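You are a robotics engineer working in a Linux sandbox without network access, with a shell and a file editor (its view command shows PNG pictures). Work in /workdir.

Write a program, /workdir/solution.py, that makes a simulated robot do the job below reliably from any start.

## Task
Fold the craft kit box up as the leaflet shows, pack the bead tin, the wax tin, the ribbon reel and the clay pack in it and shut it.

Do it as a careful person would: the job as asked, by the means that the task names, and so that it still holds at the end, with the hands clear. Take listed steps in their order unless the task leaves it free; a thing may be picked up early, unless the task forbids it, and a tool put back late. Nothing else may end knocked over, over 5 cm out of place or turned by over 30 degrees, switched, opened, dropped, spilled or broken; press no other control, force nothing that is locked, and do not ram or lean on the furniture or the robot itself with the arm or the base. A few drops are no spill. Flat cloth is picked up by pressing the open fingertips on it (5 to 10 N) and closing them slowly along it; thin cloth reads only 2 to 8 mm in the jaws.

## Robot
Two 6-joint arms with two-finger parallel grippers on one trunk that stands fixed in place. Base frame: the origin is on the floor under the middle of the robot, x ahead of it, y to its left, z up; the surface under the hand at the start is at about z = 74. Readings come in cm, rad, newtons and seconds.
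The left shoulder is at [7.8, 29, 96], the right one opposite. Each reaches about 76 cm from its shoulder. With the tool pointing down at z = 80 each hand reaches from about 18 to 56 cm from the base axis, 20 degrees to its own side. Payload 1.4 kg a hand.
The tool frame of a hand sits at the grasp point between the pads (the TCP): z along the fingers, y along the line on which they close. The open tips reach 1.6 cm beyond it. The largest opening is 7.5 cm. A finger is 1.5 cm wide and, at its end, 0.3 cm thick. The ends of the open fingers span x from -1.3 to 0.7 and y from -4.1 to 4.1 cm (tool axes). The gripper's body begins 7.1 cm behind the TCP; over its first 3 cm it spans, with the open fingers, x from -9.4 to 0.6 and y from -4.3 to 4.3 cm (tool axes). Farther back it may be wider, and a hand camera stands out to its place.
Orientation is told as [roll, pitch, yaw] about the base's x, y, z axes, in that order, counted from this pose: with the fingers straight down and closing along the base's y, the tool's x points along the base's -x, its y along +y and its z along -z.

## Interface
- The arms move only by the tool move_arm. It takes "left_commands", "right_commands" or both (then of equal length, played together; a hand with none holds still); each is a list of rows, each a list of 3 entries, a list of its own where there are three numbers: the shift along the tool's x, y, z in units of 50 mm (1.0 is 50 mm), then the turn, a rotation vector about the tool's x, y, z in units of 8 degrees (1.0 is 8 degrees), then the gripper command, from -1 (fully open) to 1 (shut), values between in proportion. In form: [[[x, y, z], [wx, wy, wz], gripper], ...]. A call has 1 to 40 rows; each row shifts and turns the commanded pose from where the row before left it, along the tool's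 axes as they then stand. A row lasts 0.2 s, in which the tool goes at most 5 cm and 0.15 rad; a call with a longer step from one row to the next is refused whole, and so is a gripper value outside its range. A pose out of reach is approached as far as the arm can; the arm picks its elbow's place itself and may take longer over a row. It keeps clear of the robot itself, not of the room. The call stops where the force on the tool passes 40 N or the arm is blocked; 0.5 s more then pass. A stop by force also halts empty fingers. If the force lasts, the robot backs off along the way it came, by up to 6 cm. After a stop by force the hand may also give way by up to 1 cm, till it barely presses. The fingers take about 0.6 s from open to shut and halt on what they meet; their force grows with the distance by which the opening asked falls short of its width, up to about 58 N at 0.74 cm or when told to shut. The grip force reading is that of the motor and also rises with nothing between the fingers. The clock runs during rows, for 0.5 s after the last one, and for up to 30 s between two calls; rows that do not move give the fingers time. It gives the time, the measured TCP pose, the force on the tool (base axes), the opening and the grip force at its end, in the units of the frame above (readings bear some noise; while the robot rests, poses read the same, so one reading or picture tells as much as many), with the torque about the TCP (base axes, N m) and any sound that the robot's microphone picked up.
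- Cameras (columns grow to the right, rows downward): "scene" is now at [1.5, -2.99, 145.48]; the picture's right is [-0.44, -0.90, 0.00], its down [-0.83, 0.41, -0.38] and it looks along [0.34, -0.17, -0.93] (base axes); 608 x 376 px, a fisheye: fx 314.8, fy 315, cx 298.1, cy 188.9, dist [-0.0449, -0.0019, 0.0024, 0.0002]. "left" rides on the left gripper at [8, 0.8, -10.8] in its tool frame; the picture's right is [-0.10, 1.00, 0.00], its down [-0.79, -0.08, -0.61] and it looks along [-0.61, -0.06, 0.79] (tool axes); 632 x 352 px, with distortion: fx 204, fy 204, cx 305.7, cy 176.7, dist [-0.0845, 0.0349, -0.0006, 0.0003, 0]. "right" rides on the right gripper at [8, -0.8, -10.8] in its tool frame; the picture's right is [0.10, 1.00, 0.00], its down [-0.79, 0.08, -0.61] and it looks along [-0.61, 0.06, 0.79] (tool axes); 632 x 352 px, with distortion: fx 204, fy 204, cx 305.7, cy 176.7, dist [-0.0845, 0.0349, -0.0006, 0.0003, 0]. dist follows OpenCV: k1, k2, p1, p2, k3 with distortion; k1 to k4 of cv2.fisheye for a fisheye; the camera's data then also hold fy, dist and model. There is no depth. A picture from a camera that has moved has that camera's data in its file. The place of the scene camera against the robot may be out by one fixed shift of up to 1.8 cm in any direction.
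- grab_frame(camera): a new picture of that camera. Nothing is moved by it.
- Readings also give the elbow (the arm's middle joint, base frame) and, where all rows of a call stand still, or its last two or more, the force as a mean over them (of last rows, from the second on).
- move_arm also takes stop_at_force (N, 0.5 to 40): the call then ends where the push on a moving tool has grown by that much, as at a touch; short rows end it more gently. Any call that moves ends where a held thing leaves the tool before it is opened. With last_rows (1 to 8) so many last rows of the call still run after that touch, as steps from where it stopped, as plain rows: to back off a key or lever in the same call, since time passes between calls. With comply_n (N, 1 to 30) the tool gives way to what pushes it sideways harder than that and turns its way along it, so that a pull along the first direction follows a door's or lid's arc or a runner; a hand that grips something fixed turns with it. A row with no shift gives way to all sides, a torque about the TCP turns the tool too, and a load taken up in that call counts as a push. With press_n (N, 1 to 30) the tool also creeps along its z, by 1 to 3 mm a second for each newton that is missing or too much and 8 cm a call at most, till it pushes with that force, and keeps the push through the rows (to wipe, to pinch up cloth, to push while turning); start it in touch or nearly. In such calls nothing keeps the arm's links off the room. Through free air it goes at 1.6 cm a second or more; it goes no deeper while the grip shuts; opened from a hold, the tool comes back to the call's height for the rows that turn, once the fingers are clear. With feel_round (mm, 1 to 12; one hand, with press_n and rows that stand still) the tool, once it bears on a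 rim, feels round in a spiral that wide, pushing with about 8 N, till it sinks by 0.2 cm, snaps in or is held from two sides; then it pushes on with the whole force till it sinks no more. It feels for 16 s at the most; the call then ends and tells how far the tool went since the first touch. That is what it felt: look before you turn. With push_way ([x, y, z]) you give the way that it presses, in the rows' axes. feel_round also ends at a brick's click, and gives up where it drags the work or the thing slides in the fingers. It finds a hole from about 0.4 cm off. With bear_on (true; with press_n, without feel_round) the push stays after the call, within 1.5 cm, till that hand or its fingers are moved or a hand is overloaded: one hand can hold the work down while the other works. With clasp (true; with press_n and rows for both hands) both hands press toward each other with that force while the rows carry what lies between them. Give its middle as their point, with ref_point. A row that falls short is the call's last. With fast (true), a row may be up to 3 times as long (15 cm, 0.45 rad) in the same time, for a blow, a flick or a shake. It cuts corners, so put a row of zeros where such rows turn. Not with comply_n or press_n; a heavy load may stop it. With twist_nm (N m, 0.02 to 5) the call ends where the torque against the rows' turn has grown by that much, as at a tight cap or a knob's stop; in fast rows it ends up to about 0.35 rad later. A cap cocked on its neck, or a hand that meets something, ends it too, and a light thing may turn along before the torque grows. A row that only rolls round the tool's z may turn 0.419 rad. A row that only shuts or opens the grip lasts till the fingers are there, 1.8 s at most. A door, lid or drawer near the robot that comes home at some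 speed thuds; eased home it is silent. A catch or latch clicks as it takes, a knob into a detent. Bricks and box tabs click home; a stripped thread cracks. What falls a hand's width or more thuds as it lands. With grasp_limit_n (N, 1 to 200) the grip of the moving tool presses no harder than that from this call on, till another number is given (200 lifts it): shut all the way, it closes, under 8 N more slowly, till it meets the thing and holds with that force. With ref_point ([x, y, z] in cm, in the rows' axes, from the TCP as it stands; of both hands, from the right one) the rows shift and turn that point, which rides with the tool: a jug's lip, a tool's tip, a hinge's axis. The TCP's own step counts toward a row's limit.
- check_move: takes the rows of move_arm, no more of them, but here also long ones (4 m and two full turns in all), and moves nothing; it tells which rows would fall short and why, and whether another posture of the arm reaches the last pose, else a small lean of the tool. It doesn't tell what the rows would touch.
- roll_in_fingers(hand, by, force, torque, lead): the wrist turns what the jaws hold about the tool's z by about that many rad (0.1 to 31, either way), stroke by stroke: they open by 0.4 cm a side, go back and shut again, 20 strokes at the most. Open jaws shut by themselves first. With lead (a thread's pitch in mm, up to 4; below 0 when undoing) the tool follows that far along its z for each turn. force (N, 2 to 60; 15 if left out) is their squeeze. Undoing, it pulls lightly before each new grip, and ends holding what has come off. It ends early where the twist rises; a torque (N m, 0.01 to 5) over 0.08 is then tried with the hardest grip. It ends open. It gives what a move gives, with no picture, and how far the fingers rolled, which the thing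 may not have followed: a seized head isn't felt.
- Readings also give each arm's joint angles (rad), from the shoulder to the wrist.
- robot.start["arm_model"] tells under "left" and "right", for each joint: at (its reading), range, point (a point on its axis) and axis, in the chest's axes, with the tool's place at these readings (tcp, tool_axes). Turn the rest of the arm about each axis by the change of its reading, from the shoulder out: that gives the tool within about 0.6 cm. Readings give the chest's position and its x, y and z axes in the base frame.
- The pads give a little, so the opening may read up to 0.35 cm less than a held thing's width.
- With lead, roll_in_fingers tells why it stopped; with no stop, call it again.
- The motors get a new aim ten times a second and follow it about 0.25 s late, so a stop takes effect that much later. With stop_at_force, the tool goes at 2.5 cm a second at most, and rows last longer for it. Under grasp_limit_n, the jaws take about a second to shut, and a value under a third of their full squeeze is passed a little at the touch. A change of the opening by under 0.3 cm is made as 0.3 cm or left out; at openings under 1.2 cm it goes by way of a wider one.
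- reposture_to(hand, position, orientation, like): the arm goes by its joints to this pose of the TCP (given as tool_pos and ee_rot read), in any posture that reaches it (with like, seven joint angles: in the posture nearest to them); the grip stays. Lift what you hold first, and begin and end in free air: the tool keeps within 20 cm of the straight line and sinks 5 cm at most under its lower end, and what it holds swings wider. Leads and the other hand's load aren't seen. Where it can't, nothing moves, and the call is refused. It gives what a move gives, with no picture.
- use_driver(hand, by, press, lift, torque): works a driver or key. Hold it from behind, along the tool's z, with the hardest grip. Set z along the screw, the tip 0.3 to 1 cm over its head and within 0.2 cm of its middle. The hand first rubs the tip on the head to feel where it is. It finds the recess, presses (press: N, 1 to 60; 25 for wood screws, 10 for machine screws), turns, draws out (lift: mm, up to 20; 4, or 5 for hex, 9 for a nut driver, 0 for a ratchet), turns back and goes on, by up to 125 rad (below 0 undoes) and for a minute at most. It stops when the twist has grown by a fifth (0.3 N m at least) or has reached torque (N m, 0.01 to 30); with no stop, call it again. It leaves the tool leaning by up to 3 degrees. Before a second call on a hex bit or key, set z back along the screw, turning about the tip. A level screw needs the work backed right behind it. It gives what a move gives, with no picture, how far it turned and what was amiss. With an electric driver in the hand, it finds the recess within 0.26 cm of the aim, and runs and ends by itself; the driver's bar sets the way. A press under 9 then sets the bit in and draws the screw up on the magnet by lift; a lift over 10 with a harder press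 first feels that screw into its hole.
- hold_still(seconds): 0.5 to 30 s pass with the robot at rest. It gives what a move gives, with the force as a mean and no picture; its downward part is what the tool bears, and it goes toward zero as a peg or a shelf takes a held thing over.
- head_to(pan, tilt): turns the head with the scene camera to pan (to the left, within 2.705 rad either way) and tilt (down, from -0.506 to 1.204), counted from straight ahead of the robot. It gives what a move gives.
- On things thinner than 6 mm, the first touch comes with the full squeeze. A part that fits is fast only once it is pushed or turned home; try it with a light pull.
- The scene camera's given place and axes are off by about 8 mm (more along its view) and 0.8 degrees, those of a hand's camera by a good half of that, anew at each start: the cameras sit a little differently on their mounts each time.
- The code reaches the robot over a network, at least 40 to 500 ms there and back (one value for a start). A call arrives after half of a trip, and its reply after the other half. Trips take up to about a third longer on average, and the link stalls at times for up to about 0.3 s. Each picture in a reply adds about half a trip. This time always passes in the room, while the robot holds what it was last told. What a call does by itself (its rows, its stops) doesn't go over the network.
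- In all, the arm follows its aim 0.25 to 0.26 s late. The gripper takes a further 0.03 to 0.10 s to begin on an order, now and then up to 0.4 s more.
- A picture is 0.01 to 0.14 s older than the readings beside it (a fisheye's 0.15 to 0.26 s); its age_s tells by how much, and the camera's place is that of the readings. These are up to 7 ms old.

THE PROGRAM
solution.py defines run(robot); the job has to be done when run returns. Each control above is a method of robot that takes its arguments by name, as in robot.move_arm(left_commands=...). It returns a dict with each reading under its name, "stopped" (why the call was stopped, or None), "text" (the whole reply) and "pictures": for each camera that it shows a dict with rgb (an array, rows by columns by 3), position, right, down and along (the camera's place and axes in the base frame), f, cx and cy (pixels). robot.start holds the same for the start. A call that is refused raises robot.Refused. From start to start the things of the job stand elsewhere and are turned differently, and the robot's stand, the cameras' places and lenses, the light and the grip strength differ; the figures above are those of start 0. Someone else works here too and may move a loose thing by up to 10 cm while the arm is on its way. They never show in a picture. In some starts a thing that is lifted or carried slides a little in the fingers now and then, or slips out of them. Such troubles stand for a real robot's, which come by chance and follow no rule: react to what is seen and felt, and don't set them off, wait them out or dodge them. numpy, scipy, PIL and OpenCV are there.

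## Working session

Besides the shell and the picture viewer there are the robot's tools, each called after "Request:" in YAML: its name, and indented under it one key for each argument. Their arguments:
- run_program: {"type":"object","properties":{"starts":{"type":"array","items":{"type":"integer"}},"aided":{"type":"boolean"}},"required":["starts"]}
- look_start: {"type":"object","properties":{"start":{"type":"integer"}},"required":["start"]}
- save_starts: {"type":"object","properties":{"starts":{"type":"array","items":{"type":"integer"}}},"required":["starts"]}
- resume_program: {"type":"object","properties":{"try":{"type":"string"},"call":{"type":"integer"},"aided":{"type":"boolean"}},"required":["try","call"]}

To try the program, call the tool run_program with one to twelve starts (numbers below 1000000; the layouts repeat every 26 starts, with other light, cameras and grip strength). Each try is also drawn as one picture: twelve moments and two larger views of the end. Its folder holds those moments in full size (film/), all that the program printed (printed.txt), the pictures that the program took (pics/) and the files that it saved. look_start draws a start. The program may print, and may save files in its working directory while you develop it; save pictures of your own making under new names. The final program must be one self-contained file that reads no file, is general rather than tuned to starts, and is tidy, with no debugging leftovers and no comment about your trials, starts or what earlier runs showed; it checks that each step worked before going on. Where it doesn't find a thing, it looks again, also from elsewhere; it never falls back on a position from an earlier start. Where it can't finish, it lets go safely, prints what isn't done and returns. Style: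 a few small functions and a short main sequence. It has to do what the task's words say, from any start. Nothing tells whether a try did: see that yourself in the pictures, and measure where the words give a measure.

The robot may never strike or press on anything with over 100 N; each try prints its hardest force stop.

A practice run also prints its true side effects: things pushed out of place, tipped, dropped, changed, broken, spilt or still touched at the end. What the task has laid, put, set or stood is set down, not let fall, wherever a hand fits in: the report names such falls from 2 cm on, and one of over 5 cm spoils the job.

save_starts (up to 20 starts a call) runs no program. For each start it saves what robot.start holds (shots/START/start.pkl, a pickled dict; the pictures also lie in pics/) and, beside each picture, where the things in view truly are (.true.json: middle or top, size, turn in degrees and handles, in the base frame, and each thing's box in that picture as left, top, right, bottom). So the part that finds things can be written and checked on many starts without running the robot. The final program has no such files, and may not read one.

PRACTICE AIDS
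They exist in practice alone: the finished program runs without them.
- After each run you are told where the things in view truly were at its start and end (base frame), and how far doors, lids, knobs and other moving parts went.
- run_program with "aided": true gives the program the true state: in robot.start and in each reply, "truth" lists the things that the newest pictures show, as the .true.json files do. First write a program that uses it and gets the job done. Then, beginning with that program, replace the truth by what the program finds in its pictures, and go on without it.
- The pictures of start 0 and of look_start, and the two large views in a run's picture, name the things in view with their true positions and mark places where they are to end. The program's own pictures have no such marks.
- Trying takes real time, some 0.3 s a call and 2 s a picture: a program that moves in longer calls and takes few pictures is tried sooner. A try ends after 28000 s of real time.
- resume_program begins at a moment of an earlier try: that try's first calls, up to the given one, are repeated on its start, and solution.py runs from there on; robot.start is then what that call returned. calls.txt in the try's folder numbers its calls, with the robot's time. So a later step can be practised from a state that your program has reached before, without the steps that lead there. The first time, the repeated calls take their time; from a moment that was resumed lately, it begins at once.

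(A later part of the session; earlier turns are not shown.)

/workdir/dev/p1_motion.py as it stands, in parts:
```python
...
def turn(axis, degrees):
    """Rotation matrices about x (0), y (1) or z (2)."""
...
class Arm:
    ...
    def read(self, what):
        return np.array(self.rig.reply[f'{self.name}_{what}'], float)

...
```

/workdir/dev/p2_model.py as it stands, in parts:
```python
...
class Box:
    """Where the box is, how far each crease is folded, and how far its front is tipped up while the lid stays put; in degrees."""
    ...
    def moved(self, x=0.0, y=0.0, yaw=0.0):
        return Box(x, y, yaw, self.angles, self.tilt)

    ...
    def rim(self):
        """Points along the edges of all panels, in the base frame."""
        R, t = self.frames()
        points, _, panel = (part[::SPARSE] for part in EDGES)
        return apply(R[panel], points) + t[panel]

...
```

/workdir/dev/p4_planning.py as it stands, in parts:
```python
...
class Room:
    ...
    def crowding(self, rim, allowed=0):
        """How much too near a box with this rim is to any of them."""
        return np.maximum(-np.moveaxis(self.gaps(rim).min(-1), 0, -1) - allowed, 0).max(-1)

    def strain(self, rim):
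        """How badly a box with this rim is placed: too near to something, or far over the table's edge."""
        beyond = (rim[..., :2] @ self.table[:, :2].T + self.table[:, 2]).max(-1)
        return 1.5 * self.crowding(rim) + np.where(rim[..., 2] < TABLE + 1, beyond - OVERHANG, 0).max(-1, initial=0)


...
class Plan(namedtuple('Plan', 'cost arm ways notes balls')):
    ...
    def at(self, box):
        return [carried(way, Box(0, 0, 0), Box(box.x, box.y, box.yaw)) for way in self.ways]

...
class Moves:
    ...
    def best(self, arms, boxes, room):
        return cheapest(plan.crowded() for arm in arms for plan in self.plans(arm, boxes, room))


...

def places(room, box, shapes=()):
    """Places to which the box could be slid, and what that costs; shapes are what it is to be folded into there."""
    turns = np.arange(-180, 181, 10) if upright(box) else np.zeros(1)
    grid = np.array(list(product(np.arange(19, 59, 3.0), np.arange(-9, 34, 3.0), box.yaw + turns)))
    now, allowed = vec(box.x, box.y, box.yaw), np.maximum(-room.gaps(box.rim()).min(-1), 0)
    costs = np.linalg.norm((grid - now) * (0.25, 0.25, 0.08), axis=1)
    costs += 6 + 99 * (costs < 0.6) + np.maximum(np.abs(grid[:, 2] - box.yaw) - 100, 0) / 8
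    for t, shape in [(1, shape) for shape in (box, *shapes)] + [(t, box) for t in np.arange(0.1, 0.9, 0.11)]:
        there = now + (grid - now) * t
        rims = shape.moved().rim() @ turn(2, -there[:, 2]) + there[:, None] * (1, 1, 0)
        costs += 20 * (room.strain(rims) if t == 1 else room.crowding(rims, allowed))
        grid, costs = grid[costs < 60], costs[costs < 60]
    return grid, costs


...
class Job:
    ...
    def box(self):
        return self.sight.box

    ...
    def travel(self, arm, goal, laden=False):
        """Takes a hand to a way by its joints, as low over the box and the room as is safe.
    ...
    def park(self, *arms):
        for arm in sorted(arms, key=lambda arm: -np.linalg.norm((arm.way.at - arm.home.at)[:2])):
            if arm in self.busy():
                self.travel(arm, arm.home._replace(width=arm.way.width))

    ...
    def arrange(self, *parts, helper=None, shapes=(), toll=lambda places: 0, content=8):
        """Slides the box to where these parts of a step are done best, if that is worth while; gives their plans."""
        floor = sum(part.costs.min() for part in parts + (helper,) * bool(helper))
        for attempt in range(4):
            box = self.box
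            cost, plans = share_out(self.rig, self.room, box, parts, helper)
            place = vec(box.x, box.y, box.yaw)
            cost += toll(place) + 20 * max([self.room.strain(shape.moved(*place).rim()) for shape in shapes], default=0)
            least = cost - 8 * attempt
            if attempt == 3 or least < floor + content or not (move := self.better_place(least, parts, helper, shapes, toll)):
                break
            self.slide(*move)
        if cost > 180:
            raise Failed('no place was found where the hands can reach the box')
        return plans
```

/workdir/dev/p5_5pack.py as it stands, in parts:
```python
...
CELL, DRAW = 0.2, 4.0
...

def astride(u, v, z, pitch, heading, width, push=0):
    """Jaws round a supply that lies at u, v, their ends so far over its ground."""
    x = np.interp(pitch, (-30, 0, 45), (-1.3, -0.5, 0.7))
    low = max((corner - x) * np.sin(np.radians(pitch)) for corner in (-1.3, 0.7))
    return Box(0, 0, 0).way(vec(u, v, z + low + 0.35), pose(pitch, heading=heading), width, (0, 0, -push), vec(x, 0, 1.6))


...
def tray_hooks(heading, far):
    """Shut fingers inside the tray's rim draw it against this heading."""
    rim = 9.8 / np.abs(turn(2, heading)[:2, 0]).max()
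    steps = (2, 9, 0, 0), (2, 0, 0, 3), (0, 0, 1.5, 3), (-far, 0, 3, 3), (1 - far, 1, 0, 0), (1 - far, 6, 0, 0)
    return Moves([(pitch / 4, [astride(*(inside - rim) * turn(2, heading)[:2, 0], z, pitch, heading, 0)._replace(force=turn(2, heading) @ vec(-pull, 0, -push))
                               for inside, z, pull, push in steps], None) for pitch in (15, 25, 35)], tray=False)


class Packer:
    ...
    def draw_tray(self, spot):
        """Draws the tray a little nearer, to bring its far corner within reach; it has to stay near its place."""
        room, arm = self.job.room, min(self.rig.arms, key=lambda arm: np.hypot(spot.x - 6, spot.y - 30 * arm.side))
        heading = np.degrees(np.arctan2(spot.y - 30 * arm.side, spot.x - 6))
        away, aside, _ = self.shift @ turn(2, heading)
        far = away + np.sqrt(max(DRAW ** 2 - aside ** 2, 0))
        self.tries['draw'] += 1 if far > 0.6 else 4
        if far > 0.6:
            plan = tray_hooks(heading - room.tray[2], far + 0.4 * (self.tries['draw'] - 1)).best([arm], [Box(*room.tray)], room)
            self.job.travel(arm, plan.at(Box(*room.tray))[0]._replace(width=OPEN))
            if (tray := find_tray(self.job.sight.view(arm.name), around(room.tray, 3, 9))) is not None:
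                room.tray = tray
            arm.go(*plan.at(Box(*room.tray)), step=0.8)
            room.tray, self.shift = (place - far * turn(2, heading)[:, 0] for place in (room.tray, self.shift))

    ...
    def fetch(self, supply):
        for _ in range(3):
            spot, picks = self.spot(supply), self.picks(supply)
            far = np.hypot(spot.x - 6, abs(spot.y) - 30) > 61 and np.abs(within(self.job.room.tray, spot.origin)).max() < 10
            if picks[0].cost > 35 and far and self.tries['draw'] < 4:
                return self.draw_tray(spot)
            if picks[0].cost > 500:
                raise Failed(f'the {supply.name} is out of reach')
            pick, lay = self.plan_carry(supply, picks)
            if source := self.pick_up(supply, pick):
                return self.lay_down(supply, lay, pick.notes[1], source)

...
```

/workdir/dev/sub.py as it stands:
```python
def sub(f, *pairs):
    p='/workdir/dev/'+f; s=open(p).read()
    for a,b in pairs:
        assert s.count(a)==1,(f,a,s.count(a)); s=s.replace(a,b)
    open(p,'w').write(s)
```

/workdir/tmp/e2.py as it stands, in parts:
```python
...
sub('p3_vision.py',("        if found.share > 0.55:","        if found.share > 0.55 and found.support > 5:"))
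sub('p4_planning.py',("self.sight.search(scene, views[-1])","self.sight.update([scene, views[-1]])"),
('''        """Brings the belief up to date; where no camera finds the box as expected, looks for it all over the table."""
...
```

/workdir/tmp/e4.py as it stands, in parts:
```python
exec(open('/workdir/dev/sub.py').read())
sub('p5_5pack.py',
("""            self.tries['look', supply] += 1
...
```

```bash
cd /workdir; cat > tmp/e1.py <<'E'
exec(open('/workdir/dev/sub.py').read())
sub('p5_5pack.py',
("""    steps = (2, 9, 0, 0), (2, 0, 0, 3), (0, 0, 1.5, 3), (-far, 0, 3, 3), (1 - far, 1, 0, 0), (1 - far, 6, 0, 0)
""","""    steps = (2, 9, 0, 0), (2, 0, 0, 3), (0, 0, 1.5, 2), (-far, 0, 3, 2), (1 - far, 1, 0, 0), (1 - far, 6, 0, 0)
"""),
("""        far = away + np.sqrt(max(DRAW ** 2 - aside ** 2, 0))
        self.tries['draw'] += 1 if far > 0.6 else 4
        if far > 0.6:
            plan = tray_hooks(heading - room.tray[2], far + 0.4 * (self.tries['draw'] - 1)).best([arm], [Box(*room.tray)], room)
            self.job.travel(""","""        far = min(away + np.sqrt(max(DRAW ** 2 - aside ** 2, 0)), 2.2)
        self.tries['draw'] += 1 if far > 0.6 else 6
        if far > 0.6:
            plan = tray_hooks(heading - room.tray[2], far).best([arm], [Box(*room.tray)], room)
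            track = plan.at(Box(*room.tray))[3].at - np.outer((0, 6, 12), turn(2, heading)[:, 0])
            self.job.arrange(toll=lambda places: 12 * np.maximum(7 - apart_on_table(rims(self.job.box, places), track), 0))
            self.job.park(*self.rig.arms)
            self.job.travel("""),
("self.tries['draw'] < 4:", "self.tries['draw'] < 6:"),
("""def astride(""", """def apart_on_table(rims, points):
    return np.linalg.norm((rims[..., None, :] - points)[..., :2], axis=-1).min((-1, -2))


def astride("""))
sub('p4_planning.py',
("""        there = now + (grid - now) * t
        rims = shape.moved().rim() @ turn(2, -there[:, 2]) + there[:, None] * (1, 1, 0)
        costs += 20 * (room.strain(rims) if t == 1 else room.crowding(rims, allowed))
""","""        rim = rims(shape, now + (grid - now) * t)
        costs += 20 * (room.strain(rim) if t == 1 else room.crowding(rim, allowed))
"""),
("""def places(room""", """def rims(box, places):
    \"\"\"The box's rim at each of these places.\"\"\"
    return box.moved().rim() @ turn(2, -places[..., 2]) + places[..., None, :] * (1, 1, 0)


def places(room"""),
("20 * max([self.room.strain(shape.moved(*place).rim()) for shape in shapes], default=0)", "20 * max([self.room.strain(rims(shape, place)) for shape in shapes], default=0)"))
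E
python3 tmp/e1.py; grep -n "def moved" -A4 dev/p2_model.py; sed -i 's/def apart_on_table(rims, points):/def apart_on_table(rim, points):/; s/np.linalg.norm((rims\[..., None, :\] - points)/np.linalg.norm((rim[..., None, :] - points)/' dev/p5_5pack.py; cat dev/mock.py | sed -n 1,200p | cut -c1-220 | head -120
```

```text
68:    def moved(self, x=0.0, y=0.0, yaw=0.0):
69-        return Box(x, y, yaw, self.angles, self.tilt)
70-
71-    def changed(self, by):
72-        return Box(*(getattr(self, k) + by.get(k, 0) for k in ('x', 'y', 'yaw')),
# dry run without the simulator: python3 dev/mock.py "<python statements using job>" starts...
exec(open('/workdir/dev/vt.py').read())
import traceback, os
SEED = int(os.environ.get('SEED', 0)); NOISE = SEED > 0
class Fake:
    class Refused(Exception): pass
    def __init__(s, st):
        s.start = start(st); s.r = {k: v for k, v in s.start.items() if k != 'pictures'}; s.calls = s.rows = 0; s.least = 9; s.worst = {}
        s.pose = {n: (vec(*s.r[n + '_tool_pos']), Rotation.from_euler('xyz', s.r[n + '_ee_rot']).as_matrix() @ DOWN) for n in ('left', 'right')}
    def out(s):
        for n, (p, R) in s.pose.items(): s.r[n + '_tool_pos'], s.r[n + '_ee_rot'] = p, Rotation.from_matrix(R @ DOWN).as_euler('xyz')
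        s.calls += 1; s.r['time_s'] += .9; return dict(s.r)
    def note(s, k, v, *more):
        if v < s.worst.get(k, (99,))[0]: s.worst[k] = (round(float(v), 2), s.tag, *more)
    def move_arm(s, left_commands=None, right_commands=None, **o):
        assert not (left_commands and right_commands) or len(left_commands) == len(right_commands)
        for i in range(len(left_commands or right_commands)):
            for n, rows in (('left', left_commands), ('right', right_commands)):
                if not rows: continue
                assert 1 <= len(rows) <= 40
                d, w, g = rows[i]; assert np.linalg.norm(d) <= 1 and np.linalg.norm(w) * np.radians(8) <= .15 and -1 <= g <= 1
                p, R = s.pose[n]; s.pose[n] = p + R @ vec(*d) * 5, R @ Rotation.from_rotvec(vec(*w) * np.radians(8)).as_matrix()
                s.r['text'] = ''; s.r[n + '_gripper_width'] = max((1 - g) / 2 * OPEN, s.thick)
                if g == 1 and s.tag == 'lay': s.zs.append((s.pose[n][0] + s.pose[n][1] @ TIP)[2])
                s.note('slack', slack(inverse(1 if n == 'left' else -1, *s.pose[n])))
            balls = [arm_balls(sd, inverse(sd, *s.pose[n]), s.r[n + '_gripper_width']) for n, sd in (('left', 1), ('right', -1))]
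            s.note('apart', apart(*balls)); c = np.array([s.room.clearance(b, False) - RADII for b in balls]); i = np.unravel_index(c.argmin(), c.shape); s.note('room', c.min(), i[1], np.array(balls)[i].round())
            s.rows += 1; s.r['time_s'] += .2
        return s.out()
    thick = .3; tag = ''
    def reposture_to(s, hand, position, orientation): s.pose[hand] = vec(*position), Rotation.from_euler('xyz', orientation).as_matrix() @ DOWN; return s.out()
    def head_to(s, **k): return s.out()
    def hold_still(s, **k): return s.out()
def mock_look(s, *arms, scene=True):
    s.looks += len(arms or s.busy()) + scene; g = s.sight.guesses[0 if len(s.sight.guesses) in (2, 4) and 'tilt' not in s.sight.guesses[0] and 'inner' not in s.sight.guesses[0] and not any('ear' in k for k in s.sight.gue
    s.sight.box = s.box.folded(**{k: np.float64(min(a, s.box.angles[k] + 55) if k in FLAPS and 'lid' not in g else min(a, 88) if k in EARS else a) for k, a in g.items()})
Arm.miss = lambda s: np.zeros(3)
Job.look = mock_look
_sl, _ar = Job.slide, Job.arrange
def sl(s, plan, goal): s.notes.append('>%s%.0f(%d,%d,%d)' % (plan.arm.name[0], plan.cost, goal.x, goal.y, goal.yaw)); s.rig.robot.tag = 'slide'; _sl(s, plan, goal); s.sight.box = s.box.changed(dict(zip(('x', 'y', 'yaw'),
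def ar(s, *a, **k):
    t = time.time(); n = sys._getframe(1).f_code.co_name; p = _ar(s, *a, **k); s.rig.robot.tag = n; s.slow = max(s.slow, time.time() - t)
    s.notes.append('+'.join('%s%.0f' % (x.arm.name[0], x.cost) for x in p)); return p
Job.slide, Job.arrange = sl, ar
def mock_sighted(s, view, supply, span):
    if supply in s.packed:
        if span == 0 and NOISE: b = s.packed[supply]; s.packed[supply] = Box(*(vec(b.x, b.y) + s.job.rng.normal(0, 0.4 if s.tries['nudge', supply] else 0.9, 2)), b.yaw)
        return True
    t = LAY[s.job.st][supply.name]; d = s.job.room.tray - s.job.tray0; s.loose[supply] = Box(t['centre'][0] + d[0], t['centre'][1] + d[1], t['yaw'] % 180 * (supply.length > supply.width)); return True
Packer.sighted = mock_sighted
Sight.view = lambda s, c: None
Sight.update = lambda s, v: True
_de = Arm.descend
Arm.descend = lambda s, g: _de(s, g) * 0
_nu = Packer.nudge
def nu(s, x): s.job.notes.append('NUDGE'); _nu(s, x); s.rig.robot.thick = .3
Packer.nudge = nu
find_tray = lambda *a: None
Packer.track_tray = lambda s, scene: None
_pu, _ld = Packer.pick_up, Packer.lay_down
def pu(s, supply, plan): s.rig.robot.thick = plan.notes[1]; s.rig.robot.tag = 'pick'; s.job.notes.append('%s:%s%.0f/%d' % (supply.name[0], plan.arm.name[0], plan.cost, plan.notes[0])); return _pu(s, supply, plan)
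def ld(s, *a): s.rig.robot.tag = 'lay'; s.rig.robot.zs = []; r = _ld(s, *a); z = np.array(s.rig.robot.zs); s.job.notes.append('hi%d/%d^%.0f' % ((z > 79.5).sum(), len(z), z.max() - 74)); s.rig.robot.thick = .3; return r
Packer.pick_up, Packer.lay_down = pu, ld
_dt = Packer.draw_tray
def dt(s, spot): s.job.notes.append('DRAW'); s.rig.robot.tag = 'draw'; _dt(s, spot)
Packer.draw_tray = dt
DONE = dict(front=90, top=80, inner=100, **{k: 88 for k in [*EARS, *SIDES.values()]})
OPENBOX = {**DONE, 'back': 32, 'left wing': 92, 'right wing': 92, 'tuck': 48}
_st = seat_tabs
def seat_tabs(job): _st(job); job.rig.clicks = 2
def mock(st, **angles):
    T = LAY[st]; f = Fake(st); job = Job(f); job.notes, job.looks, job.slow = [], 0, 0
    job.sight.box = true_box(T).folded(**angles); t = T['supplies tray']; l = [v for k, v in T.items() if 'leaflet' in k or 'stand' in k]
    job.rng = np.random.default_rng(SEED * 100 + st)
    f.room = job.room = Room(vec(*t['centre'][:2], t['yaw'] % 90) + NOISE * job.rng.normal(0, (.8, .8, 1)), LEAF[st] + NOISE * job.rng.normal(0, (1.5, 1.5, 2)), TAB[st])
    for arm in job.rig.arms: arm.go(Way(vec(29, 28 * arm.side, TABLE + 24), DOWN, TIP, OPEN, np.zeros(3)), step=3)
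    f.worst = {}; job.st, job.tray0 = st, job.room.tray.copy(); return job
TAB = pickle.load(open('/workdir/tmp/tab.pkl', 'rb'))
LEAF = pickle.load(open('/workdir/tmp/leaf.pkl', 'rb'))
if __name__ == '__main__' and len(sys.argv) > 1:
    for st in map(int, sys.argv[2:] or range(26)):
        job = mock(st); f = job.rig.robot; t = time.time(); b = job.box
        try: exec(sys.argv[1])
        except Failed as e: job.notes.append('FAILED %s' % e)
        print(st, '(%d,%d,%d)' % (b.x, b.y, b.yaw), *job.notes, '| c%d t%d p%d cpu%d/%d' % (f.calls, f.r['time_s'], job.looks, time.time() - t, job.slow), *['%s%s' % (k, v) for k, v in f.worst.items() if v[0] < {'slack':
```

```bash
cd /workdir; cat dev/p5_3front.py; cut -c1-230 runs/070_start67/log.txt | sed -n '/ears/,$p' | head -90
```

```text
# ---------------------------------------------------------------- the front: wall, top and inner wall

TILT = 18
CHAIN = 'front', 'top', 'inner'
# The box's tilt, the three creases, where the finger bears on the inner wall, the share of the hand's lean, its opening, its push and lift.
RAISE = [(18, -3, 5, 4, 17.7, 1, 0, 1.5, 1), (18, 12, 5, 4, 17.7, 1, 0, 1.5, 1.2), (18, 28, 5, 4, 17.7, 1, 0, 1.5, 1),
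         (14, 44, 5, 4, 17.7, 1, 0, 1.5, 0.5), (9, 58, 5, 4, 17.7, 1, 0, 1.5, 0), (0, 75, 8, 5, 16.2, 1, 0, 2, 0)]
ROLL = [(0, 91, 10, 8, 16.4, 1, 0, 3, 0), (0, 91, 30, 8, 16.4, 1, 3, 4, 0), (0, 91, 50, 8, 16.4, 1, 6, 4, 0), (0, 91, 70, 8, 16.4, 1, 6.5, 4, 0),
        (0, 91, 88, 8, 16.4, 0.8, 6, 4, 0), (0, 91, 92, 28, 16.4, 0.5, 4.4, 5, 0), (0, 91, 92, 50, 16.3, 0.3, 3.4, 5, 0)]
# The creases as they may come to rest.
SPRUNG = [dict(zip(CHAIN, angles)) for angles in ((0, 0, 0), (25, 5, 5), (50, 10, 3), (52, 45, 2), (18, 50, 30), (52, 57, 36), (90, 80, 100))]


class Roller:
    """Jaws across the front: one finger lifts the three panels by their edge and rolls them over the ears.

    If they are curled from an earlier try, the other finger lifts the front wall."""

    def __init__(self, box, flip, v, slant, lean):
        self.box, self.flip, self.v, self.slant, self.lean = box, flip, v, slant, lean
        self.now = np.array([box.angles[panel] for panel in CHAIN])
        self.curled = self.now[1:].sum() > 68

    def hand(self, lean):
        return turn(1, -lean) @ turn(0, self.slant) @ turn(2, 90 * self.flip)

    def bearing(self, tilt, front, top, inner, r, share, width, push, lift):
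        angles = np.maximum((front, top, inner), self.now - 4)
        shape = self.box.folded(tilt, **dict(zip(CHAIN, angles)))
        off = vec(-0.6, -0.8 * self.flip, -0.5) if r > 17 else finger(width, -self.flip)
        return shape.way(shape.on('inner', -r, self.v, -CARD / 2), self.hand(share * self.lean + tilt), width,
                         shape.frame('inner')[0] @ vec(lift, 0, push), off)

    def propping(self, front, r, lean, width, push):
        shape = self.box.folded(front=front)
        return shape.way(shape.on('front', -r, self.v, -CARD / 2), self.hand(lean), width, (push, 0, 0), finger(width, self.flip))

    def raising(self):
        """The box's tilts and the hand's ways while the front comes up."""
        front = self.now[0]
        if self.curled:
            steps = (-0.3, 0), (0.3, 2), (0.7, 3), (1, 4)
            tilts, ways = [0] * 4, [self.propping(max(front + (91 - front) * t, 10), 11.3, 48, OPEN, push) for t, push in steps]
        else:
            rows = RAISE if front < 25 else [(0, a, 0, 0, *RAISE[4][4:]) for a in np.linspace(front, max(front, 62), 3)] + RAISE[5:]
            tilts, ways = [row[0] for row in rows], [self.bearing(*row) for row in rows]
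        back, under = (2.5, 0) if self.curled else (4.2, 2)
        lead = [ways[0]._replace(at=ways[0].at + self.box.R @ vec(-u, 0, z), force=np.zeros(3)) for u, z in ((back, 6), (back, -under), (0.5, -under))]
        return tilts, lead + ways

    def rolling(self):
        ways = [self.bearing(*row) for row in ROLL]
        return [self.propping(91, 11.3, 45, 5.2, 4), self.propping(91, 10.2, 26, 4.7, 4)] + ways[-2:] if self.curled else ways

    def astride(self, lean, width, z=1.8, push=0):
        return self.box.way(vec(-7.8 + width / 2, self.v, z), self.hand(lean), width, (0, 0, -push))


def rollers(box):
    options = []
    for flip, v, slant, lean in product((1, -1), (0, -3, 3), range(-30, 41, 10), (30, 20)):
        roller = Roller(box, flip, v, slant, lean)
        ways = roller.raising()[1] + roller.rolling() + [roller.astride(-4, 1)]
        options.append((abs(v) + (30 - lean) / 2 + abs(slant - 15 * flip) / 5, ways, (flip, v, slant, lean)))
    return Moves(options)


def raise_front(job, holder, worker, roller):
    """One hand tips the box's front up, so that the other gets under the edge, and then holds the box down."""
    grip, (tilts, ways) = holder.way._replace(force=np.zeros(3)), roller.raising()
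    held = [carried(grip, roller.box, roller.box.folded(tilt)) for tilt in tilts]
    holder.go(grip, held[0])
    worker.go(*ways[:3])
    job.rig.play({holder: held, worker: ways[3:]}, step=0.7)
    holder.go(grip._replace(force=-18 * Z))
    job.sight.expect(guesses=[dict(front=88 if roller.curled else 70, top=roller.now[1] + 6), {}], place=0.7, front=8, top=5, inner=5)
    job.look(worker, holder)
    if job.box.angles['front'] < 40:
        raise Halted('the front has not come up')
    roller.box = roller.box.moved(job.box.x, job.box.y, job.box.yaw)


@contextmanager
def held_by(holder):
    """A panel that springs out of the jaws stops both hands; the holder then presses down again, and the work goes on."""
    try:
        yield
    except Slipped:
        holder.go(holder.way)


def roll_over(holder, arm, roller):
    extra = np.zeros(3)
    for way in roller.rolling():
        with held_by(holder):
            arm.go(way._replace(force=way.force + 0.7 * extra), grasp_limit_n=20)
            arm.insist()
            extra = arm.way.force - way.force


def lock(holder, arm, roller):
    """Squeezes the double wall and rocks it, till the tabs ride over the floor into their slots."""
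    for _ in range(3):
        with held_by(holder):
            arm.go(roller.astride(6, min(arm.way.width, 3.4), 1.2), roller.astride(6, 2.2, 1.2), still=2, grasp_limit_n=200)
            break
    if arm.width() > 3:
        raise Halted('the inner wall has not come down')
    for lean in (12, 15, 18):
        arm.go(roller.astride(6, 1.8)._replace(width=0), still=2, grasp_limit_n=200)
        arm.go(roller.astride(lean, 1.5)._replace(width=0), step=0.5)
        arm.go(roller.astride(-4, 1.1, push=4)._replace(width=0), step=0.5)
        if arm.width() < 1.05:
            break


def right_side_wall(job, s, arm):
    """Pinches a side upright, where the crease's friction then keeps it, so that its ears stand level."""
    plan = wall_grips(job.box.moved(), [s], (-3, 0, 3), (-4,)).best([arm], [job.box], job.room)
    if plan.cost < 100:
        job.take(plan)
        job.let_go(arm)


def roll_front(job):
    if job.box.angles['front'] < 25:
        fold_ears(job)
    shape = job.box.moved()
    passed = [shape.folded(front=91, top=top, inner=8) for top in (10, 30, 50, 70)]
    hold, roll = job.arrange(rollers(shape), helper=wall_grips(shape, SIDES, (2, 3.5, 5), (0,), 18, [(0, [TILT])], passed))
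    right_side_wall(job, -hold.notes[0], roll.arm)
    job.take(hold)
    job.approach(roll, alone=False)
    roller, job.overfolds['top'] = Roller(job.box, *roll.notes), 0
    try:
        raise_front(job, hold.arm, roll.arm, roller)
        roll_over(hold.arm, roll.arm, roller)
        lock(hold.arm, roll.arm, roller)
    finally:
        job.sight.expect(guesses=SPRUNG, place=1, front=8, top=10, inner=10)
    job.let_go(roll.arm)
    job.let_go(hold.arm)


def presses(u):
    """Shut fingers press down at the height of the walls."""
    return Moves([(abs(v) / 2 + abs(pitch) / 4 + abs(askew) / 8,
                   [Box(0, 0, 0).way(vec(u, v, z), pose(pitch, yaw=flip, heading=askew), 0, (0, 0, -push))
                    for z, push in ((10, 0), (6.5, 0), (5.1, 18), (6, 0), (10, 0))], None)
                  for v, pitch, flip, askew in product((0, -4, 4), (-15, 0, 15), (0, 180), range(-45, 46, 15))])


def press(job, plan, **expected):
    ways = job.approach(plan)
    job.sight.expect(place=0.4, **expected)
    plan.arm.go(*ways[:3], still=3)
    plan.arm.go(*ways[3:], step=2)


def seat_tabs(job):
    """Presses on the top of the double wall, so that the tabs click home."""
    job.overfolds['top'] += 1
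    press(job, *job.arrange(presses(-7.1)), guesses=SPRUNG[-2:], front=3, top=5, inner=5)


def fold_front(job):
    """If the press brings no clicks, the tabs stand beside their slots, and the inner wall is rolled again."""
    up = lambda: job.box.angles['front'] > 80
    job.complete('the front wall is not locked', lambda: up() and job.rig.clicks > 1,
                 lambda: seat_tabs(job) if up() and not job.overfolds['top'] else roll_front(job), 10)
== ears c245 t550 real 852
   plans l5:(-1,87,[18]) r2:(-1,0,-20,30)
   look 60 rls True -0.5,1.0,1.8,-3.0 {'F': '64/73', 'I': '-2/4'}
 raised c264 #60 32.8,0.9,112.8 65,4,-2 [33.3 -0.1 y111 t3] F74 T5 I4 B-2 L2 LS83 RS91 rfe89 rbe84
   look 61 lrs True -0.5,0.7,0.7,0.0 {'RS': '90/79'}
 lock c297 t633 #61 [32.4 2.2 y111] F60 T17 I2 B2 RS80 rfe83
   plans l4:(-1,87,[18]) r4:(-1,0,-10,30)
   look 62 r False -0.6,0.2,0.7,0.0 {'F': '60/51', 'RS': '90/79'}
   look 63 rs True -0.6,0.4,0.7,0.0 {'F': '60/51', 'RS': '90/79'}
   look 64 l True -0.8,0.4,0.8,0.0 {'F': '60/50', 'RS': '89/79'}
   look 65 r True -0.6,0.8,0.8,0.0 {'F': '61/50', 'I': '7/1'}
   look 66 rls True -0.6,0.7,1.4,0.0 {'F': '66/81', 'I': '11/1'}
 raised c317 #66 31.7,3.4,112.4 67,11,12 [32.3 2.7 y111] F81 L-1 RS89 rfe89
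   look 67 lrs True -0.7,0.6,0.6,0.0 {'RS': '91/79'}
 lock c346 t716 #67 [31.4 5.3 y111] F60 RS80 rfe83
   blame r 0.3,0.6,1.9,0.5,1.0,-0.0
   plans l4:(-1,87,[18]) r11:(-1,0,-10,30)
   look 68 r False -0.6,0.5,0.6,0.0 {'F': '60/51', 'RS': '91/79'}
   look 69 rs True -0.6,0.5,0.4,0.0 {'F': '60/51', 'RS': '90/79'}
   look 70 l True -1.1,0.4,0.8,0.0 {'F': '60/51', 'RS': '90/79'}
   look 71 r True -0.8,0.7,1.8,0.0 {'F': '61/50', 'T': '9/16', 'I': '8/1'}
   look 72 rls True -0.9,0.6,2.2,0.0 {'F': '66/83', 'T': '7/17', 'I': '8/1'}
 raised c366 #72 30.7,6.3,112.2 66,8,9 [31.6 5.7 y110] F83 RS90 rfe89
   blame r 0.4,0.6,1.9,0.5,1.1,0.1
   HALTED c390 a hand has strayed
   look 73 s True -0.7,0.6,1.5,0.0 {'RS': '91/79'}
   look 74 l True -0.7,0.4,1.0,0.0 {'RS': '91/79'}
   slide l0 31,6,111 37,3,121 37,3,121
   plans l4:(-1,87,[18]) r4:(-1,0,-10,30)
   look 79 rls True -0.7,0.7,1.7,0.0 {'F': '66/78', 'T': '8/16', 'I': '12/1'}
 raised c425 #79 36.9,3.3,121.7 66,9,12 [37.6 2.6 y120] F79
   look 80 lrs True -0.6,0.7,0.6,0.0 {'RS': '90/79'}
 lock c458 t897 #80 [36.1 5.0 y120] F60 RS80 rfe83
   plans l4:(-1,87,[18]) r5:(-1,0,-10,30)
   look 81 r True -0.7,0.3,1.2,0.0 {'F': '62/51', 'RS': '90/79'}
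   look 82 l True -0.9,0.3,1.4,0.0 {'F': '62/51', 'RS': '90/79'}
   look 83 r True -0.8,0.5,0.5,0.0 {'F': '63/50'}
   look 84 rls True -0.8,0.8,1.0,0.0 {'F': '67/78'}
 raised c477 #84 35.4,6.1,122.0 68,18,5 [36.2 5.3 y121] F79 RS90 rfe89
   STOP 495 stopped in row 1 (right hand): the held thing left the tool; the commanded pose is now the measured one
 lock c508 t984 #85 [36.2 5.3 y121] F90 T70 I108 LS88 rbe78
   look 87 rs True -0.5,0.7,1.2,0.0 {'T': '77/70', 'I': '100/107'}
 seat_tabs c515 t1000 #87 [36.2 5.3 y121] 
   plans l4:(-1,87,[18]) r3:(-1,0,-30,30)
   look 88 r True -0.5,0.8,1.0,0.0 {'T': '76/70', 'I': '100/107'}
   look 89 l True -1.3,0.3,0.5,0.0 {'F': '88/53', 'I': '98/61'}
   look 90 r False -0.6,0.7,1.5,0.0 {'F': '88/52', 'T': '79/53', 'I': '98/61'}
   look 91 rs True -0.7,0.6,1.5,0.0 {'F': '88/52', 'T': '79/53', 'I': '98/61'}
   look 92 rls True -0.3,0.0,1.5,0.0 {'F': '79/68', 'T': '80/62', 'I': '99/54', 'LS': '84/90', 'lfe': '89/110'}
 raised c534 #92 37.0,6.3,123.5 79,81,99 [37.3 6.3 y122] F69 T62 I54 LS91 lfe110
   blame r 0.4,0.7,1.9,-0.0,0.8,0.3
   HALTED c543 a hand has strayed
   look 93 s True -0.6,0.7,0.8,0.0 {'RS': '91/85', 'rbe': '82/73'}
   plans l4:(-1,87,[18]) r4:(-1,3,-10,30)
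   look 94 r True -0.5,0.8,0.9,0.0 {'I': '49/62', 'RS': '91/85', 'rbe': '82/73'}
   look 95 l True -1.2,0.4,1.1,0.0 {'I': '51/61', 'RS': '91/85', 'rbe': '82/73'}
   look 96 r True -0.8,0.7,1.8,0.0 {'T': '65/52', 'I': '51/61', 'rbe': '82/73'}
   look 97 rls True -0.8,0.9,2.3,0.0 {'T': '70/47', 'lfe': '89/107', 'rbe': '82/73'}
 raised c570 #97 38.8,7.6,126.3 87,70,54 [39.6 6.7 y124] F86 T47 I56 LS86 lfe108 rbe73
   look 98 lrs True -0.7,0.7,1.1,0.0 {'rbe': '82/73'}
 lock c595 t1132 #98 [39.6 6.7 y125] F90 T77 I102 LS89 lfe90
   look 99 r True -0.4,0.6,1.1,0.0 {'rbe': '82/73'}
   TEXT 599 heard: click, click
   look 100 rs True -0.7,0.8,1.2,0.0 {'T': '80/87', 'I': '98/91', 'rbe': '82/73'}
 seat_tabs c602 t1148 #100 [39.6 6.7 y125] T88 I91
   blame r 0.6,1.0,1.0,1.2,1.6,1.6
== front c602 t1148 real 1950
   look 101 l True -0.7,0.6,0.9,0.0 {'T': '79/87', 'I': '99/91', 'rbe': '82/73'}
   look 102 ls True -0.6,0.7,1.6,0.0 {'T': '80/87', 'I': '98/91', 'rbe': '82/73'}
   slide l0 39,7,126 34,3,116 34,4,117
   plans l17:(-1,87,(10,20,30,45,62,72,80,56,32
   look 103 l True -0.6,0.7,1.5,0.0 {'T': '80/87', 'I': '98/91', 'rbe': '82/73'}
   look 104 ls True -0.6,0.8,0.9,0.0 {'rbe': '82/75'}
 tip c617 t1183 #104 [33.9 5.1 y116] T83 I96 rbe76
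   blame l 0.6,1.0,1.1,1.1,1.6,-0.5
   plans l25:(-1,87,(10,20,30,45,62,72,80,56,32
   look 105 l True -0.7,0.8,0.7,0.0 {'rbe': '82/75'}
 tip c624 t1203 #106 [33.1 7.2 y116] T77 I102 B9 lbe86 rbe85
   blame l 0.6,0.9,1.3,1.0,1.6,-0.5
   look 107 l True -0.8,0.7,0.9,0.0 {'L': '0/6'}
   look 108 ls True -1.0,1.0,1.6,0.0 {'L': '0/7'}
   slide l1 32,8,117 43,18,247 43,19,248
   look 110 ls True -1.0,0.7,0.7,0.0 {'B': '38/30', 'L': '0/9'}
 tip c638 t1245 #110 [42.7 18.8 y-114] B31 L10
== back c638 t1245 real 2121
   look 111 l True -1.0,0.8,0.5,0.0 {'B': '38/30', 'L': '0/9'}
   look 112 ls True -1.3,1.1,1.2,0.0 {'B': '37/29', 'L': '0/9'}
   slide l0 42,20,247 55,27,197 54,27,196
   look 113 l True -1.4,1.1,1.3,0.0 {'B': '37/29', 'L': '0/9'}
   look 114 ls True -1.3,1.1,1.2,0.0 {'B': '32/26', 'L': '0/8', 'lw': '21/28'}
```

```bash
cd /workdir; awk '$1>=258 && $1<=298' runs/070_start67/moves.txt | cut -c1-190; echo; awk '$1>=478 && $1<=508' runs/070_start67/moves.txt | cut -c1-190
```

```text
258 l rows 10 t585.3 at 38.9,8.4,77.3 miss -0.4,0.3,-0.3 lead 0.2,-0.3,0.9 2 deg want 0,0,0 F 0,1,1 w0.2/0.0 g59 [33.5 -0.3 y112 t17] B-2 L2
259 r rows 13 t588.6 at 39.5,-14.9,79.9 miss -0.2,0.1,-0.2 lead 0.2,-0.0,0.4 2 deg want 0,0,0 F 1,0,-2 w0.0/0.0 g43 [33.7 -0.4 y112 t18] 
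260 l rows 20 t593.3 at 39.1,7.3,76.2 miss -0.6,0.2,-0.3 lead 0.5,-0.2,-0.2 2 deg want 0,0,0 F -3,2,1 w0.2/0.0 g59 [33.3 -0.2 y111 t3] F74 T5 I4 RS92 rfe89
260 r rows 20 t593.3 at 36.5,-8.1,82.1 miss -0.3,-0.1,-0.4 lead -0.7,0.7,-0.4 2 deg want -1,2,0 F 1,-2,-1 w0.0/0.0 g43 [33.3 -0.2 y111 t3] 
261 l rows 5 t595.0 at 38.7,7.6,75.7 miss -1.0,0.5,-0.7 lead -5.0,4.1,-4.6 15 deg want 0,0,-18 F -2,3,18 w0.2/0.0 g59 [33.3 -0.0 y111 t3] 
265 r rows 4 t598.0 at 35.1,-5.5,82.4 miss -0.2,-0.4,-0.3 lead -0.7,1.1,0.7 2 deg want -1,3,-1 F 3,-3,1 w0.0/0.0 g43 [33.3 -0.1 y111] F91 T13 I11 B1 lfe91 RS88
266 r rows 1 t598.9 at 35.1,-5.4,82.4 miss -0.2,-0.3,-0.3 lead -0.5,1.4,1.0 3 deg want -1,3,-1 F 3,-4,-0 w0.0/0.0 g43 [33.3 -0.1 y111] 
267 r rows 1 t599.8 at 35.1,-5.4,82.4 miss -0.2,-0.3,-0.3 lead -0.3,1.6,1.3 4 deg want -1,4,-0 F 3,-5,-1 w0.0/0.0 g43 [33.3 -0.1 y111] rfe91
268 r rows 2 t600.9 at 34.4,-3.5,82.2 miss -0.4,0.4,0.0 lead -1.0,0.2,-1.1 2 deg want -1,4,-2 F -0,-2,3 w3.0/3.0 g0 [33.3 0.0 y111] T35 I14 lfe94 rfe94
269 r rows 1 t601.8 at 34.4,-3.5,82.2 miss -0.4,0.4,-0.0 lead -0.6,-0.1,-1.1 1 deg want -1,2,-2 F -0,-2,3 w3.0/3.0 g0 [33.3 0.0 y111] 
270 r rows 1 t602.7 at 34.5,-3.6,82.2 miss -0.4,0.4,-0.0 lead -0.3,-0.4,-1.1 1 deg want -0,1,-1 F 0,-1,4 w3.0/3.0 g0 [33.3 0.0 y111] 
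271 r rows 1 t603.6 at 34.6,-3.7,82.1 miss -0.2,0.3,-0.1 lead -0.1,-0.6,-1.1 2 deg want 0,0,-1 F -1,-0,4 w3.0/3.0 g0 [33.3 0.0 y111] 
272 r rows 2 t604.6 at 34.8,-4.1,80.9 miss 0.3,-1.0,-0.3 lead -0.9,0.1,-1.5 2 deg want 0,-0,-2 F -0,-4,7 w6.0/6.0 g1 [33.3 0.0 y111] F58 T16 I-1 lfe90 rfe87
273 r rows 1 t605.8 at 34.2,-3.8,79.8 miss -0.3,-0.7,-1.4 lead -0.6,0.5,-0.2 2 deg want -0,3,-3 F 0,-1,0 w6.0/6.0 g1 [33.3 0.0 y111] 
274 r rows 1 t606.7 at 34.1,-3.4,80.1 miss -0.4,-0.4,-1.1 lead -0.1,0.9,0.5 3 deg want -0,3,0 F 0,-2,1 w6.0/6.0 g1 [33.3 0.0 y111] F63
275 r rows 1 t607.6 at 34.0,-3.2,80.3 miss -0.4,-0.2,-0.9 lead 0.4,1.2,1.1 4 deg want -0,2,3 F 0,-2,-0 w6.0/6.0 g0 [33.3 -0.1 y111] F66
276 r rows 2 t609.2 at 34.3,-2.7,79.7 miss 0.1,-0.1,-0.3 lead -0.5,0.3,-0.5 1 deg want 0,1,0 F 1,-1,4 w6.6/6.5 g1 [33.3 -0.1 y111] F60
277 r rows 2 t610.3 at 34.7,-3.3,78.3 miss 0.5,-0.9,-0.4 lead -0.7,0.4,-0.8 1 deg want 0,-0,-1 F 1,-4,7 w6.0/6.0 g0 [33.3 -0.1 y111] F53 T26 I5
278 r rows 1 t611.2 at 34.7,-3.3,78.3 miss 0.5,-0.9,-0.4 lead -1.0,1.1,-0.4 3 deg want -0,2,-1 F -0,-6,8 w6.0/6.0 g1 [33.3 -0.1 y111] 
279 r rows 1 t612.1 at 34.6,-3.2,78.3 miss 0.4,-0.8,-0.4 lead -1.3,1.8,-0.2 4 deg want -1,3,-1 F -0,-7,7 w6.0/6.0 g1 [33.3 -0.1 y111] 
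280 r rows 1 t613.0 at 34.6,-3.2,78.3 miss 0.4,-0.7,-0.4 lead -1.6,2.4,0.1 6 deg want -2,5,-1 F 1,-8,10 w6.0/6.0 g1 [33.3 0.0 y111] 
281 r rows 3 t614.3 at 34.6,-3.3,77.8 miss 0.2,-0.5,0.4 lead -0.8,0.7,-1.3 1 deg want -0,1,-2 F -1,-5,13 w4.6/4.4 g0 [33.3 0.0 y111] F72 T18 I1
282 r rows 1 t615.7 at 34.6,-3.4,77.7 miss 0.3,-0.6,0.4 lead -1.1,1.1,-1.4 2 deg want -0,3,-4 F -1,-6,12 w4.3/4.4 g1 [33.3 0.0 y111] 
283 r rows 1 t616.6 at 34.6,-3.3,77.7 miss 0.2,-0.6,0.4 lead -1.3,1.5,-1.6 3 deg want -0,5,-6 F 2,-8,17 w4.3/4.4 g1 [33.3 0.0 y111] 
284 r rows 1 t617.5 at 34.6,-3.2,77.7 miss 0.2,-0.5,0.3 lead -1.6,1.7,-1.8 4 deg want -0,7,-9 F 0,-9,19 w4.4/4.4 g2 [33.3 0.0 y111] F74
285 r rows 2 t618.6 at 34.8,-3.8,77.3 miss 0.2,-0.3,0.8 lead -0.8,0.5,-2.1 2 deg want 1,3,-6 F -2,-6,16 w3.6/3.4 g0 [33.3 0.0 y111] F78 rfe89
286 r rows 1 t619.5 at 34.9,-4.0,77.2 miss 0.2,-0.5,0.7 lead -1.1,0.8,-2.5 3 deg want 1,4,-9 F -2,-6,18 w3.6/3.4 g1 [33.3 0.0 y111] F76 T20 I3
287 r rows 1 t620.4 at 35.0,-4.1,77.1 miss 0.3,-0.5,0.6 lead -1.3,1.0,-2.6 3 deg want 1,5,-11 F -4,-8,20 w3.6/3.4 g1 [33.3 0.0 y111] T22
288 r rows 1 t621.3 at 35.0,-4.1,77.1 miss 0.3,-0.6,0.6 lead -1.3,1.2,-2.5 4 deg want 1,6,-11 F -3,-8,20 w3.6/3.4 g2 [33.3 0.0 y111] F74
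289 r rows 6 t623.2 at 35.8,-6.2,76.8 miss 0.4,-0.9,1.6 lead -0.2,0.6,-1.9 3 deg want 0,0,0 F -1,-3,16 w2.2/2.2 g1 [33.3 0.0 y111] F78
290 r rows 3 t624.5 at 36.0,-6.4,77.1 miss 0.5,-1.0,1.3 lead -0.2,0.9,-0.5 3 deg want 0,0,0 F 1,-3,9 w0.2/0.0 g59 [33.3 0.0 y111] F86 T4 I-1
291 r rows 3 t625.8 at 36.1,-6.7,77.0 miss 0.6,-1.2,1.2 lead -0.4,1.1,-0.8 3 deg want 0,0,0 F 5,-2,11 w0.2/0.0 g59 [33.3 0.0 y111] F80
292 r rows 8 t628.0 at 35.9,-6.3,77.1 miss 0.3,-0.5,1.3 lead -1.4,-0.2,-2.6 3 deg want 0,0,-4 F -2,-6,16 w0.2/0.0 g59 [33.3 0.0 y111] F92 T6 lfe101 rfe119
293 r rows 8 t630.5 at 33.9,-6.8,81.3 miss 0.3,-0.6,-0.2 lead -0.8,0.1,0.5 1 deg want 0,0,0 F 2,-1,0 w3.1/3.0 g0 [33.3 0.0 y111] F76 T17 I1 lfe89 rfe88
294 l rows 11 t633.6 at 38.4,9.9,81.6 miss -0.1,-0.0,-0.1 lead -0.5,0.4,0.3 1 deg want 0,0,0 F 1,0,-1 w3.0/3.0 g0 [32.4 2.2 y111] F60 RS80 rfe83
298 l rows 14 t640.4 at 28.9,28.0,98.1 miss -0.1,-0.0,0.1 lead 0.1,0.2,0.7 2 deg want 0,0,0 F -1,0,0 w3.0/3.0 g0 [32.4 2.3 y110] 

478 r rows 3 t945.6 at 38.1,0.7,82.5 miss -0.8,0.2,-0.3 lead 0.3,1.1,1.1 2 deg want -2,2,-1 F 1,-1,-0 w0.0/0.0 g43 [36.2 5.3 y121] F91 T26 I6 lfe92
479 r rows 1 t946.7 at 38.3,0.8,82.6 miss -0.6,0.3,-0.1 lead 0.7,0.9,1.1 3 deg want -1,2,-0 F 0,-2,0 w0.0/0.0 g43 [36.2 5.3 y120] 
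480 r rows 1 t947.6 at 38.3,0.8,82.7 miss -0.5,0.3,-0.1 lead 1.2,0.6,1.2 4 deg want 0,1,0 F 0,-2,-0 w0.0/0.0 g43 [36.2 5.3 y120] 
481 r rows 1 t948.5 at 38.6,0.8,82.7 miss -0.3,0.2,-0.1 lead 1.4,0.5,1.2 4 deg want 1,0,1 F -1,-1,0 w0.0/0.0 g44 [36.2 5.3 y120] 
482 r rows 2 t949.6 at 38.0,2.1,82.8 miss -0.2,0.5,0.6 lead -0.3,-0.4,-2.1 2 deg want 0,1,-1 F -0,-1,4 w3.0/3.0 g1 [36.2 5.3 y120] T32 I9
483 r rows 1 t950.5 at 38.0,2.2,82.5 miss -0.2,0.6,0.3 lead -0.2,-0.9,-2.3 3 deg want 0,1,-2 F -1,-0,4 w3.0/3.0 g1 [36.2 5.3 y120] T34
484 r rows 1 t951.4 at 38.2,1.9,82.0 miss -0.0,0.3,-0.2 lead -0.2,-1.1,-2.1 3 deg want 1,-0,-3 F -0,-1,3 w3.0/3.0 g1 [36.2 5.3 y121] T37 I11
485 r rows 2 t952.5 at 37.8,2.4,80.9 miss 0.1,-0.1,-0.3 lead -0.4,-1.2,-2.4 3 deg want 0,-0,-3 F 0,1,5 w6.0/6.0 g1 [36.2 5.3 y120] T50 I13 lfe96
486 r rows 2 t954.1 at 37.5,2.8,79.4 miss 0.1,-0.1,-0.5 lead -0.5,-1.4,-2.4 4 deg want 1,-1,-4 F -0,1,4 w6.6/6.5 g2 [36.2 5.3 y120] T69 LS85 lfe98
487 r rows 1 t955.0 at 37.5,2.8,79.5 miss 0.1,-0.1,-0.5 lead -0.6,-1.2,-2.0 4 deg want 0,-1,-3 F -1,2,4 w6.6/6.5 g1 [36.2 5.3 y121] 
488 r rows 1 t955.9 at 37.5,2.8,79.5 miss 0.1,-0.1,-0.5 lead -0.6,-1.1,-1.7 3 deg want 0,-1,-2 F 0,0,4 w6.6/6.5 g0 [36.2 5.3 y121] 
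489 r rows 2 t957.2 at 37.4,2.9,78.3 miss 0.1,-0.1,-0.4 lead -0.3,-1.4,-1.6 4 deg want 1,-2,-3 F 1,2,3 w6.0/6.0 g1 [36.2 5.3 y121] T85 LS89
490 r rows 3 t958.5 at 38.0,2.2,77.1 miss 0.4,-0.5,-0.3 lead 0.1,-1.8,-1.4 5 deg want 2,-3,-3 F -1,2,4 w4.6/4.4 g1 [36.2 5.3 y121] F88 T97 I22 lfe90
491 r rows 1 t959.9 at 37.9,2.3,77.1 miss 0.4,-0.4,-0.3 lead -0.2,-1.4,-1.2 4 deg want 1,-2,-3 F 0,1,3 w4.4/4.4 g0 [36.2 5.3 y121] 
492 r rows 1 t960.8 at 37.9,2.3,77.1 miss 0.3,-0.4,-0.3 lead -0.4,-1.1,-1.0 3 deg want 1,-2,-2 F -0,1,4 w4.4/4.4 g0 [36.2 5.3 y121] 
493 r rows 1 t961.7 at 37.7,2.4,77.1 miss 0.2,-0.3,-0.3 lead -0.6,-0.9,-0.9 3 deg want 0,-1,-2 F 0,0,3 w4.4/4.4 g1 [36.2 5.3 y121] 
494 r rows 2 t962.8 at 38.3,1.7,76.7 miss 0.3,-0.3,0.3 lead -0.1,-1.7,-1.4 5 deg want 1,-3,-1 F -2,-0,1 w3.4/3.4 g3 [36.2 5.3 y121] I34
495 r rows 5 t964.1 at 38.9,0.5,76.5 miss -0.0,0.1,1.3 lead 0.0,0.0,0.0 0 deg want 0,0,0 F -0,0,4 w3.3/2.2 g1 [36.2 5.3 y121] 
496 l rows 3 t965.4 at 40.4,13.6,75.9 miss -0.5,0.4,-0.6 lead -6.5,3.4,-4.7 16 deg want 0,0,-18 F 1,-2,23 w0.2/0.0 g59 [36.2 5.3 y121] 
497 r rows 5 t967.1 at 39.2,0.1,76.3 miss 0.2,-0.3,1.1 lead -0.5,0.1,-2.2 2 deg want 0,0,0 F -1,-2,7 w2.1/2.2 g4 [36.2 5.3 y121] I54
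498 r rows 3 t968.4 at 39.3,-0.1,76.4 miss 0.2,-0.3,0.6 lead -0.3,0.0,-0.2 1 deg want 0,0,0 F 2,-1,2 w1.7/0.0 g54 [36.2 5.3 y121] T94 I65
499 r rows 3 t969.7 at 39.4,-0.2,76.4 miss 0.3,-0.3,0.6 lead -0.1,0.3,-0.1 2 deg want 0,0,0 F 2,0,4 w1.4/0.0 g38 [36.2 5.3 y121] T80 I86
500 r rows 8 t972.5 at 39.3,-0.1,76.5 miss 0.1,-0.1,0.7 lead -0.9,-0.4,-2.3 5 deg want 0,0,-4 F 1,-5,7 w1.3/0.0 g59 [36.2 5.3 y121] F91 T74 I94 lfe92 rfe92
501 r rows 5 t974.7 at 39.6,-0.5,76.6 miss 0.5,-0.7,0.8 lead -0.3,0.7,-0.3 4 deg want 0,0,0 F 2,2,5 w0.9/0.0 g49 [36.2 5.3 y121] T69 I111 lfe90 rfe90
502 r rows 5 t976.4 at 39.5,-0.4,76.6 miss 0.4,-0.5,0.8 lead -0.2,0.4,-0.5 5 deg want 0,0,0 F 2,4,7 w1.1/0.0 g60 [36.2 5.3 y121] T58 I116
503 r rows 10 t979.2 at 39.5,-0.4,76.5 miss 0.2,-0.3,0.7 lead -1.1,-0.2,-2.3 4 deg want 0,0,-4 F -2,-5,7 w0.9/0.0 g50 [36.2 5.3 y121] T73 I107
504 r rows 8 t981.7 at 38.1,-0.3,81.5 miss -0.0,-0.1,-0.2 lead 0.3,0.4,1.4 2 deg want 0,0,0 F 0,0,-0 w3.0/3.0 g0 [36.2 5.3 y121] T70
505 l rows 10 t984.6 at 39.1,15.7,81.2 miss -0.3,-0.0,-0.4 lead -0.4,0.3,0.6 1 deg want 0,0,0 F 1,-2,1 w3.0/3.0 g0 [36.2 5.3 y121] rbe78
```

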